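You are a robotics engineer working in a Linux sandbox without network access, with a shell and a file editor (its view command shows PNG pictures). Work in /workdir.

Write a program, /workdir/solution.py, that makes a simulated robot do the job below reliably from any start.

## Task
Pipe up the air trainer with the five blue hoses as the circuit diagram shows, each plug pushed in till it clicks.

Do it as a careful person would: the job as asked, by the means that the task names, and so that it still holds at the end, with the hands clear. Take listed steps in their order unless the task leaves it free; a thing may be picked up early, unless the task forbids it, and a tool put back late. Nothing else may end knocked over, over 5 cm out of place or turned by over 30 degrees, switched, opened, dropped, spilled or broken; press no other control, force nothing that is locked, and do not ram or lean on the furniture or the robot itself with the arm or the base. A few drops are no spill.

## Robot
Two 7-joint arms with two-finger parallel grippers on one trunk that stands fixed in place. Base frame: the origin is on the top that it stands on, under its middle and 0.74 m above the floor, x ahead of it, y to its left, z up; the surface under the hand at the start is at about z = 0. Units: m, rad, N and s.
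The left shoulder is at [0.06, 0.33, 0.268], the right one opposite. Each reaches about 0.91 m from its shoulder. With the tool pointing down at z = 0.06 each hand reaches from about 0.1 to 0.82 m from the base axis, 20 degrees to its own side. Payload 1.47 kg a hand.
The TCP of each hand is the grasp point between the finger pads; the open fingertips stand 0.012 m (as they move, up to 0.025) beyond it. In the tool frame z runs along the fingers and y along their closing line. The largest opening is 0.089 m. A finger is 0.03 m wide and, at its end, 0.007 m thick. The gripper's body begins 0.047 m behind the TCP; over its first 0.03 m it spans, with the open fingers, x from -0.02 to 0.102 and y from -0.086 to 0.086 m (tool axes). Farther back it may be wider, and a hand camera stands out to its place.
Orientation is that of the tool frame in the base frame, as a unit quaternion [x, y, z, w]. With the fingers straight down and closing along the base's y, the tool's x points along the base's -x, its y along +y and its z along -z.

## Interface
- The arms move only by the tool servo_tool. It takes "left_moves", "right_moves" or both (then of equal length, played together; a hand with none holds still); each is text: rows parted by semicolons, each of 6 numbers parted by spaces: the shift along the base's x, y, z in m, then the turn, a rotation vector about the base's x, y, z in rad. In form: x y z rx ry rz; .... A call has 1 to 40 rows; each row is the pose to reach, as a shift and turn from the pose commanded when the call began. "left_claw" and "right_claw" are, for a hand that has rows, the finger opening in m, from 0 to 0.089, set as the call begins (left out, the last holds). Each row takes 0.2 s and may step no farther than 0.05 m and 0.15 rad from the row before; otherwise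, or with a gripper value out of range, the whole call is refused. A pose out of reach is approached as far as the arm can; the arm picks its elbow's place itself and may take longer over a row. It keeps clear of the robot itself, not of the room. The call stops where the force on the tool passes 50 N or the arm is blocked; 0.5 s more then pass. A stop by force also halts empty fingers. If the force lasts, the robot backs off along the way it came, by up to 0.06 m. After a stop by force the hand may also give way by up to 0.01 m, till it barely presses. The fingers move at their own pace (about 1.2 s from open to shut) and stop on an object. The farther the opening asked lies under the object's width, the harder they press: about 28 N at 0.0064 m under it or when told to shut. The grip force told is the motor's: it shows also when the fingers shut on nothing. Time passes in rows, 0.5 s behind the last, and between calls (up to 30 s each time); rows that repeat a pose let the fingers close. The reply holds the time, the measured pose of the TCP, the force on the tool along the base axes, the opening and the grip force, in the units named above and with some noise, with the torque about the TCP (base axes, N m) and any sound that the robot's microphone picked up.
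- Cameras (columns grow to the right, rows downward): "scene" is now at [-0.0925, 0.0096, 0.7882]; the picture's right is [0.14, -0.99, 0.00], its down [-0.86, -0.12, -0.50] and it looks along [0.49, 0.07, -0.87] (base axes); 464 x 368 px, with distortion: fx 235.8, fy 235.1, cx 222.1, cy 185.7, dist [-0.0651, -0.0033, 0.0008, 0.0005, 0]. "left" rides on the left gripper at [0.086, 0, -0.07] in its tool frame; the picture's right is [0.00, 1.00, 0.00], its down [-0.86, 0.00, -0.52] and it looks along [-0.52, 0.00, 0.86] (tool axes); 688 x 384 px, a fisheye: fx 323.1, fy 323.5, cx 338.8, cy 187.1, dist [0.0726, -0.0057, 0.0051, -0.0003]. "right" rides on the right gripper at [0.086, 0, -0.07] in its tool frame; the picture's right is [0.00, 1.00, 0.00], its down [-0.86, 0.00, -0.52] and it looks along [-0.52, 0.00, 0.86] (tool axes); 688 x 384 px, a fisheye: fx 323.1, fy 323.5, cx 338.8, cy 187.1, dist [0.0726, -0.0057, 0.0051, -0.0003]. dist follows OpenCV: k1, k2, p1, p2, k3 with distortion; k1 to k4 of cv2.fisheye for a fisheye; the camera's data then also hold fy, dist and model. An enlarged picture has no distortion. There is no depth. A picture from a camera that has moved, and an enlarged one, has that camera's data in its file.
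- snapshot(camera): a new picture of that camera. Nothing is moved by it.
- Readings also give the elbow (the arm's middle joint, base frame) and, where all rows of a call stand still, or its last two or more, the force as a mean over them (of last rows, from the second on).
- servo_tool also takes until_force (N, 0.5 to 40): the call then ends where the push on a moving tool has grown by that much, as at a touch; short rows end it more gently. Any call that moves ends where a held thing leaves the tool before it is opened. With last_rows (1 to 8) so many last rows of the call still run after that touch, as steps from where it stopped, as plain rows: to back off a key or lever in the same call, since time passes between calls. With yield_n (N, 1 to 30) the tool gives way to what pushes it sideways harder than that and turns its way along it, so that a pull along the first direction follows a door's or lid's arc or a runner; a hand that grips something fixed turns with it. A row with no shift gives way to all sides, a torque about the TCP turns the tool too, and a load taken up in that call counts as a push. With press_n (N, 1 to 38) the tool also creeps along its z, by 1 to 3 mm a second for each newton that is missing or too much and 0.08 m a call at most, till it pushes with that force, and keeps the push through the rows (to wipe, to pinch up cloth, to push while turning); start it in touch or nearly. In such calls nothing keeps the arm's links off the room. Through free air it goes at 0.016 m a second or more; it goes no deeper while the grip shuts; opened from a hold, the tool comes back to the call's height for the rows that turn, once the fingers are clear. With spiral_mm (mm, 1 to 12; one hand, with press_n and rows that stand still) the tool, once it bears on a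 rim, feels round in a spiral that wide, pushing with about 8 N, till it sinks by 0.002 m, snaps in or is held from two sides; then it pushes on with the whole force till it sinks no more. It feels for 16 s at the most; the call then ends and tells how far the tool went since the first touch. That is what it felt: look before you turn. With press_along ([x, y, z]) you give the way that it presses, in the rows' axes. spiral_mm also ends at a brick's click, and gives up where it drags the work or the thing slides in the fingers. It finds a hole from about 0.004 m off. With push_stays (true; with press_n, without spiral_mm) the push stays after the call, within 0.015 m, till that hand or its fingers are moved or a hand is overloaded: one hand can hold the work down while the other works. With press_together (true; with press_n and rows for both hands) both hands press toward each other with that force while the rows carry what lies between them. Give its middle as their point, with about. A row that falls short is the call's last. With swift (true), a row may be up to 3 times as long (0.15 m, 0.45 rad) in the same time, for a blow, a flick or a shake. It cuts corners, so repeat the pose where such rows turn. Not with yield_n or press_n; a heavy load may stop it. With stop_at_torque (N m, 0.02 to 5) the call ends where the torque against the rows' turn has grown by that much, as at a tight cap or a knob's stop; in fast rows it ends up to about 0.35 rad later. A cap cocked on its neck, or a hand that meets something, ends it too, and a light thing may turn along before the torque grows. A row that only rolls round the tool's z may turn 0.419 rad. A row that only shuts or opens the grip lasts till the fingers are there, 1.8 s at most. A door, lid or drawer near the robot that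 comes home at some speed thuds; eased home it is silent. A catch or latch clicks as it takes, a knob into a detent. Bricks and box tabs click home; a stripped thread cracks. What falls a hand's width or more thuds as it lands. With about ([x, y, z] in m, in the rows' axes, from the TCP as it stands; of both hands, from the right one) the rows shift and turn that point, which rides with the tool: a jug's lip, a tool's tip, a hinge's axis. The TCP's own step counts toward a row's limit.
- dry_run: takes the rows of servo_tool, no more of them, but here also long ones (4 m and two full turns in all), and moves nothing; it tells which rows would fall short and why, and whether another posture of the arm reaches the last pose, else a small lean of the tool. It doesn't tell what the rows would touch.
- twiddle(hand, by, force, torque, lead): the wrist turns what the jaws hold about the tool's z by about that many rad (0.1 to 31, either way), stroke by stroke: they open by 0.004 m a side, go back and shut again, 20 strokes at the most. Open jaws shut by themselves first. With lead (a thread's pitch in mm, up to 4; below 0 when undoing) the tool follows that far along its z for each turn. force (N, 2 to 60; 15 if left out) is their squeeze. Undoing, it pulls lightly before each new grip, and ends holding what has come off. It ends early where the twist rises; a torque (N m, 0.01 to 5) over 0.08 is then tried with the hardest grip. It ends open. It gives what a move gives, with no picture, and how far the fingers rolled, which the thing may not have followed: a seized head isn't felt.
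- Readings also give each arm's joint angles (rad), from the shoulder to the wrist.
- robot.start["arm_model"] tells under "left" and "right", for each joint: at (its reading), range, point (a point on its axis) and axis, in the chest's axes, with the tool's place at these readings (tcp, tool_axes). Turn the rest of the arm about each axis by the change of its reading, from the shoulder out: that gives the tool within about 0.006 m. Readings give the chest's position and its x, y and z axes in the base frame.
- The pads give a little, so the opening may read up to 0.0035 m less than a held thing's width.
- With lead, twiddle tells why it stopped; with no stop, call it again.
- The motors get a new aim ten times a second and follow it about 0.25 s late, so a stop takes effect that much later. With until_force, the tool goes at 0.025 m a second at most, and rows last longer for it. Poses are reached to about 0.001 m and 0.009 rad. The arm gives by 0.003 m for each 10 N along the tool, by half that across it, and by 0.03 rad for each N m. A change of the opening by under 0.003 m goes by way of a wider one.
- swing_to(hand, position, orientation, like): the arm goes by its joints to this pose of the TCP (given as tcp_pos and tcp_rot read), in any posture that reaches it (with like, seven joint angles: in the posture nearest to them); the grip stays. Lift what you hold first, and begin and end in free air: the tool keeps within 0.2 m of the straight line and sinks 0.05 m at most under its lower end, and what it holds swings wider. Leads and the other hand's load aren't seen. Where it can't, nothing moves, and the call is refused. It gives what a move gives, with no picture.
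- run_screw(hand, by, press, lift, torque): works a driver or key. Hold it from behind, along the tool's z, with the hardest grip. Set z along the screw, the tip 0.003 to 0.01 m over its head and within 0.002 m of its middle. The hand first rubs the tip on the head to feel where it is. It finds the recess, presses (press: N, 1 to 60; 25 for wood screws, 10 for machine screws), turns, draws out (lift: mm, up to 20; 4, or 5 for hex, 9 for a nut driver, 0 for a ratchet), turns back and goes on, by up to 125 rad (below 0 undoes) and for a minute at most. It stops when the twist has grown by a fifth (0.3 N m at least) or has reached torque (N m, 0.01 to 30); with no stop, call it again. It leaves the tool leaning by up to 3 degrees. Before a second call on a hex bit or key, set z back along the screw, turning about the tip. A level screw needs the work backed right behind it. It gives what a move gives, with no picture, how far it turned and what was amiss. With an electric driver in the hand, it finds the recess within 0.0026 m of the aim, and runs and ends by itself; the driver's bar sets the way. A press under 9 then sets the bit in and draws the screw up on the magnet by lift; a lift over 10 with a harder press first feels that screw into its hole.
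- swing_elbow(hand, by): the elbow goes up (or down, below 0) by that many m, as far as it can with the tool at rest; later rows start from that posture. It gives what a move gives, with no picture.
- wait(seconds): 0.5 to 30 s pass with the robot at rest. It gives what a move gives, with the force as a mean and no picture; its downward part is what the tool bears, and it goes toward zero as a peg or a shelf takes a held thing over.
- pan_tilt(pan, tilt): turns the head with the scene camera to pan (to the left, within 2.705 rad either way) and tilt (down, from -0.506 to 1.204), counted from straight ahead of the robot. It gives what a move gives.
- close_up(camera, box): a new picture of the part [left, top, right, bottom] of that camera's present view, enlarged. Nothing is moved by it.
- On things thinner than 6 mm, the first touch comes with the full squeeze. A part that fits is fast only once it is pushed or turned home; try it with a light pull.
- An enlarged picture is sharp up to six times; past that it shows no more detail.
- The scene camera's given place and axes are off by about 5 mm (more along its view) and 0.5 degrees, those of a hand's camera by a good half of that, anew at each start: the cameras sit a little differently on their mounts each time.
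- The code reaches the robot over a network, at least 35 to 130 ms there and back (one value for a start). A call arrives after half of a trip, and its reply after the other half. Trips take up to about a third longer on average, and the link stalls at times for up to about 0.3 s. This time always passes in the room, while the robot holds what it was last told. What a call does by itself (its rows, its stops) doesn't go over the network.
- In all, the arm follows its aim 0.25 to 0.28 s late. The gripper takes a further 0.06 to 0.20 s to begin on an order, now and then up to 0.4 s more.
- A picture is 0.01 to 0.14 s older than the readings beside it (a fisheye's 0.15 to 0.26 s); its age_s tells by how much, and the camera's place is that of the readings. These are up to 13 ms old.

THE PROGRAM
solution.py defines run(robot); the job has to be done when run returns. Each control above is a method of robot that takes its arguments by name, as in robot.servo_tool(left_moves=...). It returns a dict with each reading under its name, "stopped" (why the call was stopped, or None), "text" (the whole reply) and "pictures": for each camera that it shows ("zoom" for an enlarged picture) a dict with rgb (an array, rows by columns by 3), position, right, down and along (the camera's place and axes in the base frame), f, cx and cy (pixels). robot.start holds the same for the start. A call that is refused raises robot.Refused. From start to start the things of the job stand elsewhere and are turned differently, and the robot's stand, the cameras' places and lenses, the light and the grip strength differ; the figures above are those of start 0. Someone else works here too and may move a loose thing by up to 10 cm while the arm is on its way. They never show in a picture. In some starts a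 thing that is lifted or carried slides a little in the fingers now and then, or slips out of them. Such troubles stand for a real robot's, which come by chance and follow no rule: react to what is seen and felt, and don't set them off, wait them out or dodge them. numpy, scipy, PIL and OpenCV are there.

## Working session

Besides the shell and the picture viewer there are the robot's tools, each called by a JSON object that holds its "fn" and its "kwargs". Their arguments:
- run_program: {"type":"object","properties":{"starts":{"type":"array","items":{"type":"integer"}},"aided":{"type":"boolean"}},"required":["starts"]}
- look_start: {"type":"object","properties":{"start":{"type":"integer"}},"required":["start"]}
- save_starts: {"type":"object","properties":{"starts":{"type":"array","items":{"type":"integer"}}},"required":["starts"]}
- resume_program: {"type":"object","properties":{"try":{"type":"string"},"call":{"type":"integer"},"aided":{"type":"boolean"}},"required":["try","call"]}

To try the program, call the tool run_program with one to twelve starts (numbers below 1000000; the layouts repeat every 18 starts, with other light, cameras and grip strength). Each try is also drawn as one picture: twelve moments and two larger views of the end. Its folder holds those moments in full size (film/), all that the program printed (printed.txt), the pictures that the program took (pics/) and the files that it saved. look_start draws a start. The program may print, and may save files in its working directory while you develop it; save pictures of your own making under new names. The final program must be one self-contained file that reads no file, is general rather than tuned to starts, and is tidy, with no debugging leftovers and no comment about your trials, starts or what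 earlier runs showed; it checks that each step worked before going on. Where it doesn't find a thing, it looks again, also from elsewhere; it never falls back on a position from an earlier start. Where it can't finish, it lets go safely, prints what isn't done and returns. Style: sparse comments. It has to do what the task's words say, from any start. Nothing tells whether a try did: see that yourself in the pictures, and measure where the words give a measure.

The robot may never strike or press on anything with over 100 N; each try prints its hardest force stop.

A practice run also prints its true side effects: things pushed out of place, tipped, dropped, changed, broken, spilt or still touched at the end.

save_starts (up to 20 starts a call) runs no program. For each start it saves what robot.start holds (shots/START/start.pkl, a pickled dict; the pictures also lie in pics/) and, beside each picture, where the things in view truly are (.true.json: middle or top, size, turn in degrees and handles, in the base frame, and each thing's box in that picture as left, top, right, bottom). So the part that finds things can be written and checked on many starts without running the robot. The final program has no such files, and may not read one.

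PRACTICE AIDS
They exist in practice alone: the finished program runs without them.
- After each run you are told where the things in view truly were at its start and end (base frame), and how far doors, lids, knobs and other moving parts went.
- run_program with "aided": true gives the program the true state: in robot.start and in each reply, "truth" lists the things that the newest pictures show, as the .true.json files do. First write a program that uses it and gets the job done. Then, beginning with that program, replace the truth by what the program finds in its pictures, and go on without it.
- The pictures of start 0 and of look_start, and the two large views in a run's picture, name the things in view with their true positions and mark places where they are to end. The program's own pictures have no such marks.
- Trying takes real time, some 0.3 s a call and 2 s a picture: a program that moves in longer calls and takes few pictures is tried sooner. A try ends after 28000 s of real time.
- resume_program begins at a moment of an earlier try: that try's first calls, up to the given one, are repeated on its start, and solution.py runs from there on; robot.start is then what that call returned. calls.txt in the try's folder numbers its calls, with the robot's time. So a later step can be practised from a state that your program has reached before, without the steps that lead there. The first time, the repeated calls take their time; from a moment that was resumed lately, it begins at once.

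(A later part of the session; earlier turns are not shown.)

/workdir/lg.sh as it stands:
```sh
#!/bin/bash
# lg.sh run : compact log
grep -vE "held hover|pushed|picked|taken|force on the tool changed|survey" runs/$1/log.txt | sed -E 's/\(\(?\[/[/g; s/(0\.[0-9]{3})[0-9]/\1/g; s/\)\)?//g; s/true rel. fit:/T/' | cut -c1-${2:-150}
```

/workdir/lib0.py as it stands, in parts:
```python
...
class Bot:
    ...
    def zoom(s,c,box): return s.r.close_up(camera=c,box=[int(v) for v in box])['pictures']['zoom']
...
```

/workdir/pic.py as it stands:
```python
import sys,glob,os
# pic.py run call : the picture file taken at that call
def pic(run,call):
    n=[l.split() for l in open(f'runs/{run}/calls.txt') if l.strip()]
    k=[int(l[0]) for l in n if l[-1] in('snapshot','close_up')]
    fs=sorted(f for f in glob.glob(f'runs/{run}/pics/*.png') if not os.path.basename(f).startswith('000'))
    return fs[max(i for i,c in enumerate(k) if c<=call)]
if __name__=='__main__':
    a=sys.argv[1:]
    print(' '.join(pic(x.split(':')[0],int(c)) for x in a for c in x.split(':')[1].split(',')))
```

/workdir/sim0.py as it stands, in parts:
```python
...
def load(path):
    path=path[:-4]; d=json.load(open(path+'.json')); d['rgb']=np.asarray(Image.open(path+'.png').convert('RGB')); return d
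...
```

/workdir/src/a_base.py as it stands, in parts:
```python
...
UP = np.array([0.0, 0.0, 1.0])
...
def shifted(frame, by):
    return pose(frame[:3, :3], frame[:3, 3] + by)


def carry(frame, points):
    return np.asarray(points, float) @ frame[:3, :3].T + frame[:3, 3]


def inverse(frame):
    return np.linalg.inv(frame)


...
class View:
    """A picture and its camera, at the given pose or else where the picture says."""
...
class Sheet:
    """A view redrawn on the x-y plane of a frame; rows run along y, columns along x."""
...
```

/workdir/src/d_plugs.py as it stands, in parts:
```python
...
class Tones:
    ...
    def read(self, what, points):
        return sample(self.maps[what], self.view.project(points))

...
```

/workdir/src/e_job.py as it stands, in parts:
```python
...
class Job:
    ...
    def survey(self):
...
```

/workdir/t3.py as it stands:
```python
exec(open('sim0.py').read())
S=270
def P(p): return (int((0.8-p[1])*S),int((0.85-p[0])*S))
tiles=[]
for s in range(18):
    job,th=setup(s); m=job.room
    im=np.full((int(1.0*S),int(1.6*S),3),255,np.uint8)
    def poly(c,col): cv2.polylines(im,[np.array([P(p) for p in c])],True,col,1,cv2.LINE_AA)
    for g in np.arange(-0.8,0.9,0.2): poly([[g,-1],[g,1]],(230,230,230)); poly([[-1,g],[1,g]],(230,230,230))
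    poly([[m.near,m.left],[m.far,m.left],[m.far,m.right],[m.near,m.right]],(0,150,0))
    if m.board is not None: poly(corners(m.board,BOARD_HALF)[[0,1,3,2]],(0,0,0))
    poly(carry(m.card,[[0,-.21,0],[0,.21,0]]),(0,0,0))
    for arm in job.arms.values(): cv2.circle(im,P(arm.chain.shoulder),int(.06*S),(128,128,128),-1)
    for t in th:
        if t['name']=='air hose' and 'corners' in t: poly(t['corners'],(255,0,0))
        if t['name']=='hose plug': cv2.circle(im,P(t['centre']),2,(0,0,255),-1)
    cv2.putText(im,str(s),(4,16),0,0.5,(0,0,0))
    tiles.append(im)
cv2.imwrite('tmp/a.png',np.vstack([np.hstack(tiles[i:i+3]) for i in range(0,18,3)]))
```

```bash
cd /workdir && ls runs/019_start1 runs/019_start1/film | head -40; ./lg.sh 019_start1 170 | head -80
```

```text
runs/019_start1:
calls.txt
film
film.png
hand_0086_before.pkl
hand_0102_hover.pkl
hand_0154_before.pkl
hand_0166_hover.pkl
hand_0234_before.pkl
hand_0248_hover.pkl
hand_0300_before.pkl
hand_0314_hover.pkl
hand_0362_before.pkl
hand_0378_hover.pkl
hand_0401_before.pkl
hand_0415_hover.pkl
hand_0445_before.pkl
hand_0460_hover.pkl
hand_0504_before.pkl
hand_0518_hover.pkl
hand_0566_before.pkl
hand_0581_hover.pkl
hand_0621_before.pkl
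hand_0635_hover.pkl
log.txt
pics
printed.txt
solution.py
survey.pkl

runs/019_start1/film:
00_0s.png
01_35s.png
02_72s.png
03_130s.png
04_211s.png
05_313s.png
06_434s.png
07_588s.png
08_727s.png
#33 scan left 303 [0.322 0.462], -177, 69, 0, [0.323 0.426], -178, 69, 0, [0.254 0.556], 165, 52, 1, [0.245 0.521], 165, 82, 0
#37 scan right 392 [0.224 -0.524], -43, 10, 1, [0.502 -0.248], 95, 69, 0, [0.226 -0.482], 149, 69, 0, [0.466 -0.252], 96, 69, 0, [0.136 -0.530], 164, 54, 0, [0.147 -0.496
#41 pick right [0.224 -0.524] (
#41 TROUBLE the plug is no longer where it was seen
#49 scan left 305 [0.322 0.461], -177, 69, 0, [0.323 0.425], -178, 69, 0, [0.245 0.520], 165, 82, 0, [0.254 0.555], 165, 52, 1
#53 scan right 400 [0.224 -0.525], -44, 10, 1, [0.501 -0.249], 96, 69, 0, [0.466 -0.253], 96, 69, 0, [0.147 -0.497], 163, 82, 0, [0.227 -0.483], 149, 69, 0, [0.136 -0.531
#53 pinch right [0.504 -0.423 0.024] [0. 0. -1.] 0. 0.191
#60 lane [0.44 -0.379 0.] 150. 0.09
#71 scan right 359 [0.224 -0.524], -43, 10, 1, [0.467 -0.338], -36, 28, 0, [0.409 -0.431], -30, 26, 0, [0.147 -0.497], 164, 82, 0, [0.135 -0.531], 164, 70, 0, [0.226 -0.4
#75 pick right [0.467 -0.338] [0.468 -0.339], -35.1585, False
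#79 landing supply P2 0.5 0.08
#86 held before [0.877 -0. -0.422] 0.528 1.9018 T [0.121 -0.694 0.430], 60, 59.7649
#104 insert supply P2 True [0.000 0.000 0.006] [0.2 -0.2 0.2]
#110 loose end 1 0.261 0.306
#114 pick left [0.434 0.300] (
#114 TROUBLE the plug is no longer where it was seen
#122 loose end 1 0.261 0.305
#122 pinch left [0.399 0.264 0.024] [0. 0. -1.] 1. 0.055
#128 landing supply P2 0.5 0.08
#139 loose end 1 0.269 -0.013
#143 pick left [0.453 0.284] [0.453 0.284], 27.3053, False
#154 held before [1.6058 -0. -0.769] 0.426 1.7013 T [0.366 0.315 -0.533], 60, 59.8243
#168 insert button valve P True [0.001 0. 0.007] [-1.7 -6.8 8.9]
#177 scan left 303 [0.322 0.461], -177, 69, 0, [0.323 0.425], -178, 69, 0, [0.245 0.520], 165, 82, 0, [0.254 0.555], 165, 52, 1
#181 scan right 255 [0.224 -0.525], -43, 10, 1, [0.226 -0.483], 149, 69, 0, [0.147 -0.497], 164, 70, 0, [0.136 -0.531], 164, 55, 0
#181 pinch right [0.367 -0.586 0.024] [0. 0. -1.] 0.05 0.186
#188 lane [0.41 -0.319 0.] 300. 0.09
#199 scan right 258 [0.344 -0.351], 144, 69, 0, [0.466 -0.293], 114, 69, 0, [0.149 -0.495], 161, 69, 0, [0.138 -0.531], 165, 69, 0
#203 pick right [0.344 -0.351] [0.344 -0.352], 145.3234, False
#207     servo_tool 386.8 stopped in row 10 (right hand: the held thing left the tool; the comm (heard: thud
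#207 TROUBLE the right hand ended 0.180 m and 0.02 rad short (stopped in row 10 (right hand: the held thing left the tool; the commanded pose is now the measured 
#215 scan left 304 [0.321 0.461], -177, 69, 0, [0.323 0.425], -178, 69, 0, [0.244 0.520], 165, 82, 0, [0.253 0.555], 165, 52, 0
#219 scan right 263 [0.467 -0.292], 104, 69, 0, [0.347 -0.337], 135, 69, 0, [0.149 -0.495], 161, 69, 0, [0.139 -0.531], 166, 69, 0
#223 pick right [0.467 -0.292] [0.466 -0.291], 105.4366, False
#227 landing main valve X 1.2 0.077
#234 held before [-0.594 0. -0.696] -1.7769 1.9491 T [0.057 0.324 0.028], 62, 61.7828
#250 insert main valve X True [0.000 -0.000 0.008] [-0.1 0.8 1.]
#256 loose end 1 0.260 -0.312
#260 pick left [0.378 0.259] (
#260 TROUBLE the plug is no longer where it was seen
#268 loose end 1 0.260 -0.321
#268 pinch left [0.345 0.222 0.024] [0. 0. -1.] 1. 0.055
#274 landing main valve X 1.2 0.077
#285 loose end 1 0.273 0.329
#289 pick left [0.337 0.296] [0.337 0.297], 87.8017, False
#300 held before [-1.2058 -0. -0.384] 0.209 1.8461 T [0.085 -0.081 -0.582], 60, 60.100
#316 insert button valve A True [-0.000 0.000 0.009] [0. 0.4 0.9]
#325 scan left 305 [0.321 0.461], -179, 69, 0, [0.323 0.424], -177, 69, 0, [0.244 0.52], 165, 82, 0, [0.253 0.555], 165, 52, 1
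#329 scan right 130 [0.148 -0.495], 161, 69, 0, [0.138 -0.531], 165, 69, 0
#329 pinch right [0.296 -0.570 0.024] [0. 0. -1.] 0.25 0.216
#336 lane [0.38 -0.319 0.] 330. 0.09
#347 scan right 147 [0.390 -0.299], 145, 69, 0, [0.379 -0.403], 166, 69, 0
#351 pick right [0.390 -0.299] [0.389 -0.298], 144.4286, False
#355 landing supply P1 0.7 0.08
#362 held before [0.178 0. -0.] -0.426 1.893 T [0.006 -0.219 -0.17], 61, 60.596
#380     servo_tool 712.8 stopped in row 4 (left hand: it sank and bears again, or is held from (heard: snap
#380 insert supply P1 True [0.001 0.001 0.007] [-0.9 -0.2 0.7]
#386 loose end 1 0.257 -0.065
#390 pick left [0.453 0.314] [0.451 0.314], 35.9543, False
#401 held before [2.1289 0. 0.620] 0.636 1.6846 T [0.636 0.088 -0.431], 60, 59.6032
#417     servo_tool 773.2 stopped in row 4 (right hand: it sank and bears again, or is held fro (heard: snap
#417 insert main valve P True [0.000 0. 0.009] [-0.4 0. 0.3]
#426 scan right 0 (
#430 scan left 308 [0.321 0.461], -177, 69, 0, [0.323 0.425], -178, 69, 0, [0.244 0.520], 165, 82, 0, [0.253 0.555], 165, 52, 1
#434 pick left [0.321 0.461] [0.322 0.461], -177.8379, False
#438 landing main valve A -0.8 0.076
#445 held before [0.240 0. 0.384] 0.318 1.7124 T [0.523 -0.142 -0.188], 60, 59.9282
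#462 insert main valve A True [-0. 0.000 0.008] [-2.2 -5.3 8.5]
#468 loose end 1 0.261 0.135
#472 pick right [0.418 -0.197] [0.420 -0.198], -37.1736, True
#472 pinch right [0.380 -0.163 0.024] [0. 0. -1.] 1. 0.055
#478 landing main valve A -0.8 0.076
#489 loose end 1 0.270 0.022
#493 pick right [0.390 -0.245] [0.391 -0.247], -42.7843, False
#504 held before [-0.594 0. -1.265] -0.426 1.9079 T [0.285 0.080 0.277], 61, 60.695
#519     servo_tool 944.2 None (heard: snap
#520 insert cylinder A True [0.001 -0.001 0.004] [-3.9 4.6 24.8]
#529 scan right 0 (
#533 scan left 156 [0.244 0.521], 165, 69, 0, [0.253 0.556], 165, 69, 0
#533 pinch left [0.418 0.495 0.024] [0. 0. -1.] 0. 0.191
```

```bash
cd /workdir && python3 t3.py; cp tmp/a.png tmp/layouts.png; tail -5 runs/019_start1/calls.txt; ls runs/019_start1/pics | tail -5
```

```text
639 1161.0 s servo_tool
640 1162.0 s servo_tool
641 1165.7 s swing_to
642 1165.8 s snapshot
643 1165.8 s close_up
691_zoom.png
698_scene.json
698_scene.png
699_zoom.json
699_zoom.png
```

View /workdir/runs/019_start1/film.png

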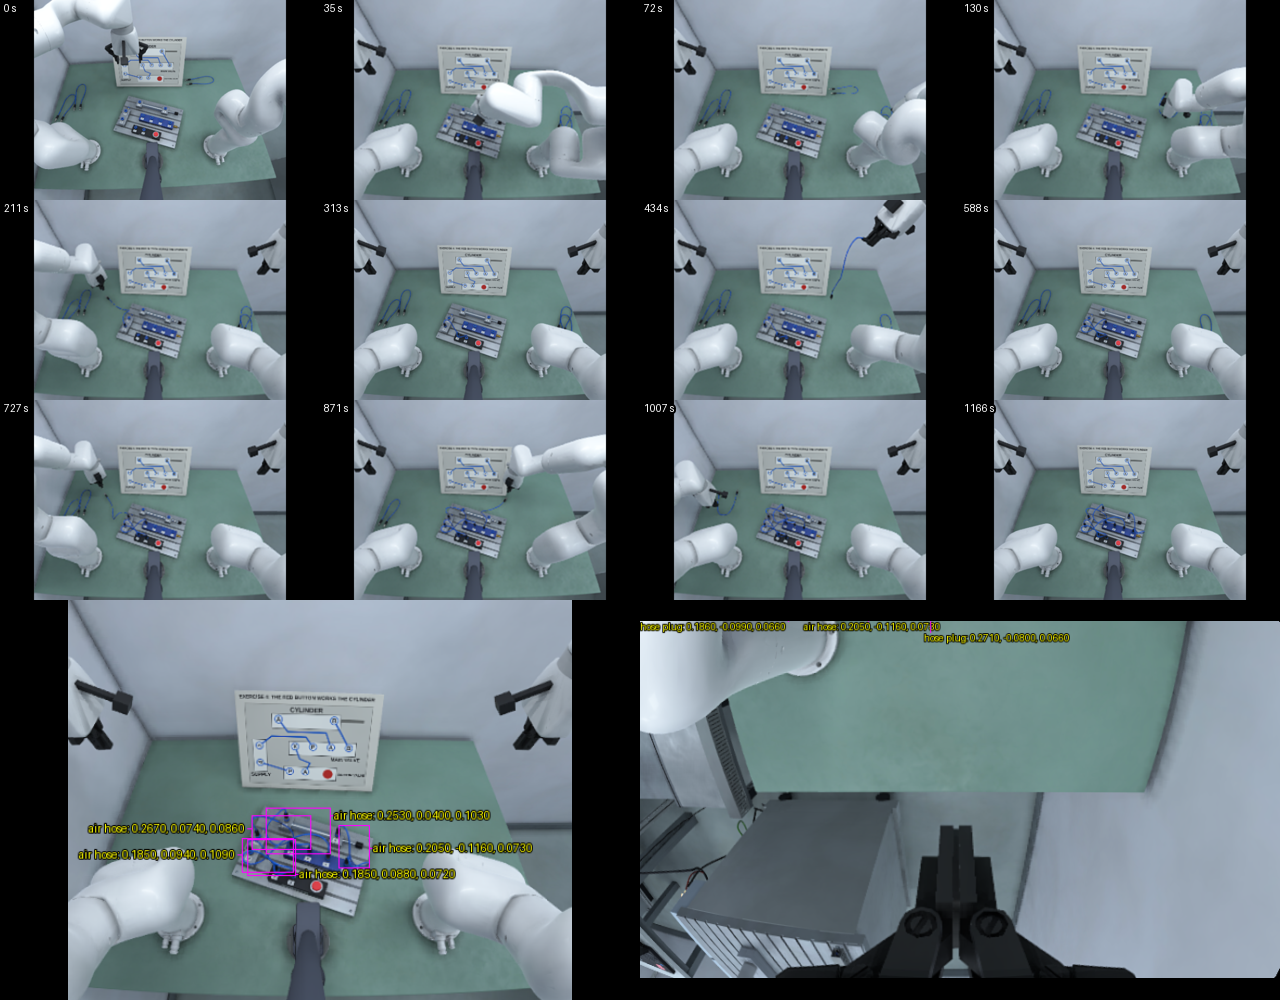

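View /workdir/tmp/layouts.png

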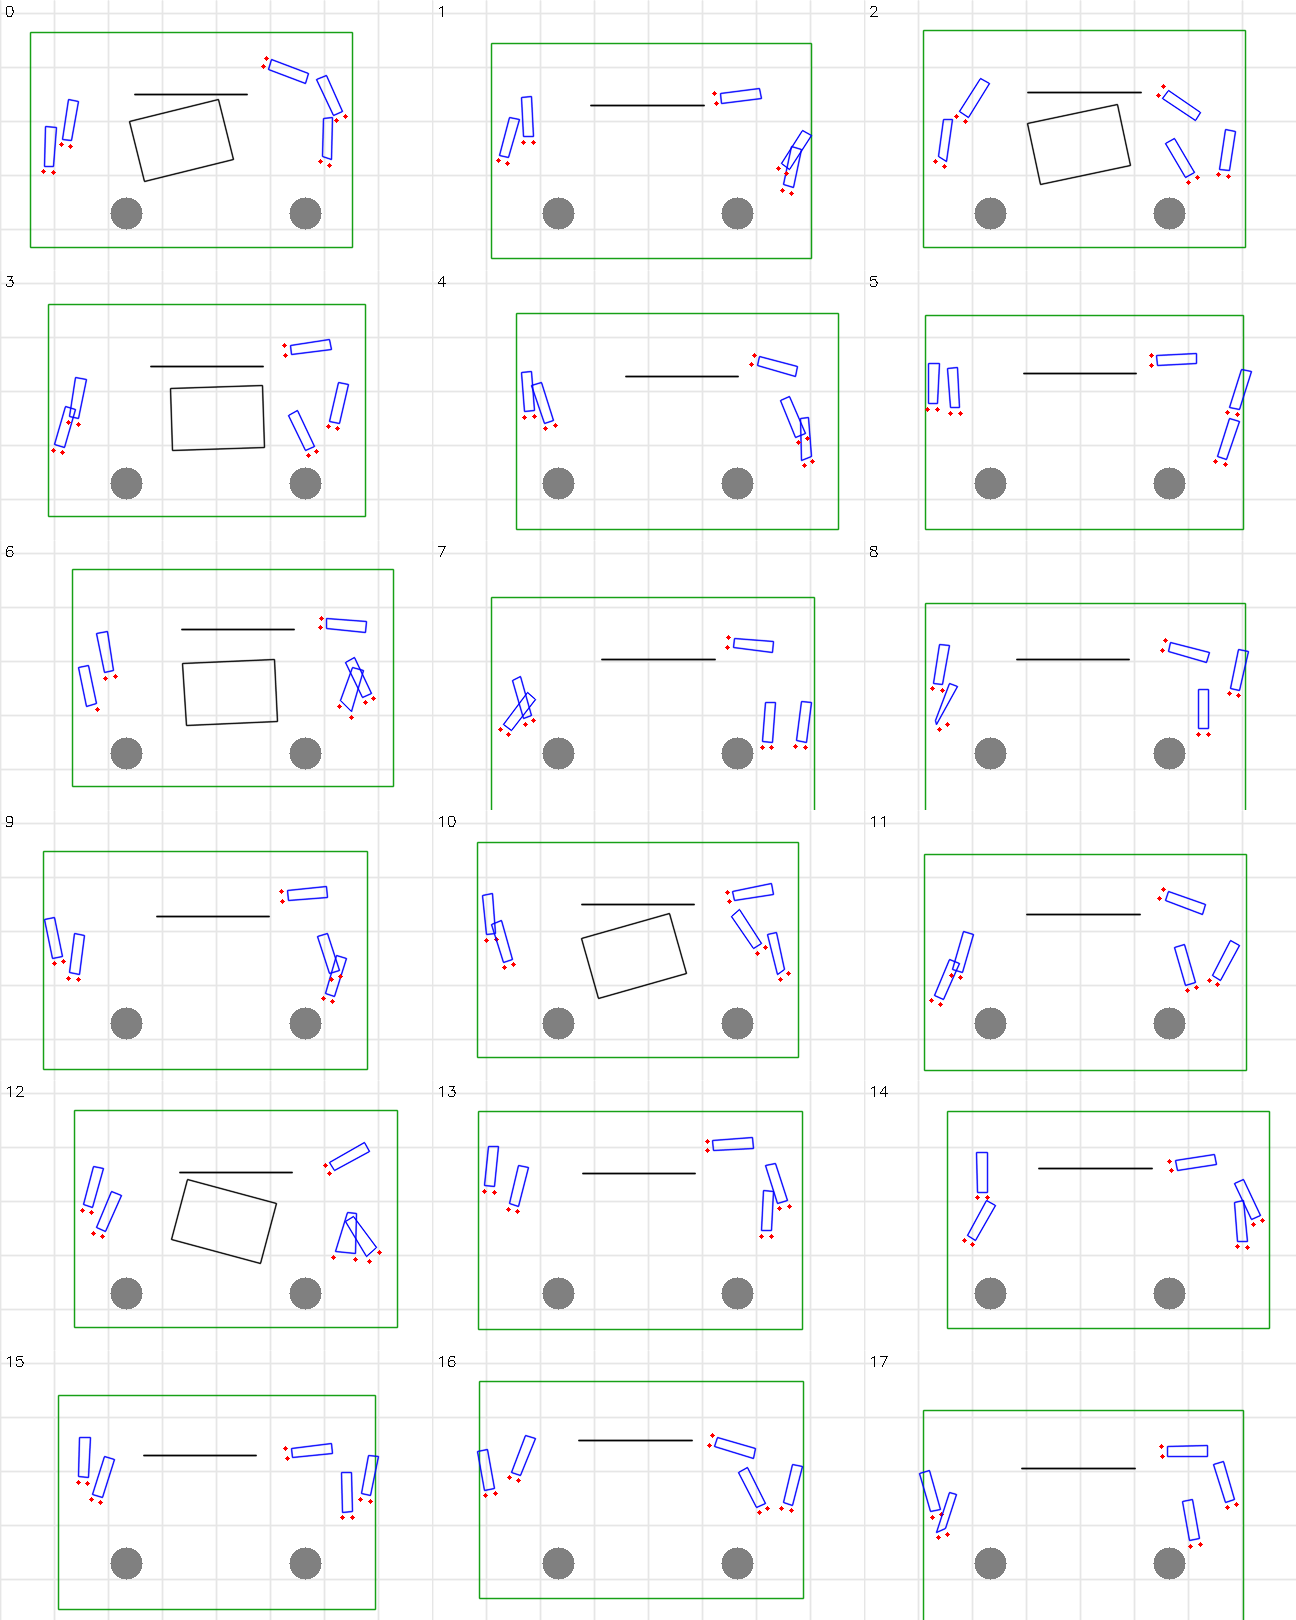

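```bash
cd /workdir && cat > t8.py <<'E'
exec(open('sim0.py').read())
d='runs/019_start1'
sv=pickle.load(open(d+'/survey.pkl','rb'))
fs=sorted(glob.glob(d+'/pics/*zoom.png'))[2:8]
tiles=[]
for f in fs[:6]:
    v=View(load(f))
    s=Sheet(v,shifted(sv['board'],UP*0.02),(0.14,0.2),0.0007)
    im=(s.rgb*s.seen[...,None]).astype(np.uint8)
    im=np.ascontiguousarray(im.transpose(1,0,2)[::-1,::-1])
    tiles.append(im)
    print(f,carry(inverse(sv['board']),v.eye).round(3))
cv2.imwrite('tmp/a.png',np.vstack([np.hstack(tiles[:3]),np.hstack(tiles[3:])])[...,::-1])
E
python3 t8.py; python3 - <<'E'
import json
for t in json.load(open('/workdir/shots/0/pics/000_scene.true.json'))['things'][:30]:
    if t['name'] not in ('hose plug','air hose'): print({k:v for k,v in t.items() if k not in ('box',)})
E
```

```text
runs/019_start1/pics/015_zoom.png [-0.024  0.1    0.327]
runs/019_start1/pics/019_zoom.png [0.008 0.006 0.267]
runs/019_start1/pics/022_zoom.png [ 0.039 -0.089  0.307]
runs/019_start1/pics/028_zoom.png [ 0.039 -0.09   0.329]
runs/019_start1/pics/032_zoom.png [0.007 0.006 0.269]
runs/019_start1/pics/035_zoom.png [-0.025  0.1    0.309]
{'name': 'air trainer', 'centre': [0.329, 0.129, 0.029], 'size': [0.34, 0.23, 0.058], 'yaw': -76.0, 'tilt': 0, 'foot_top_z': [0.0, 0.058]}
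```

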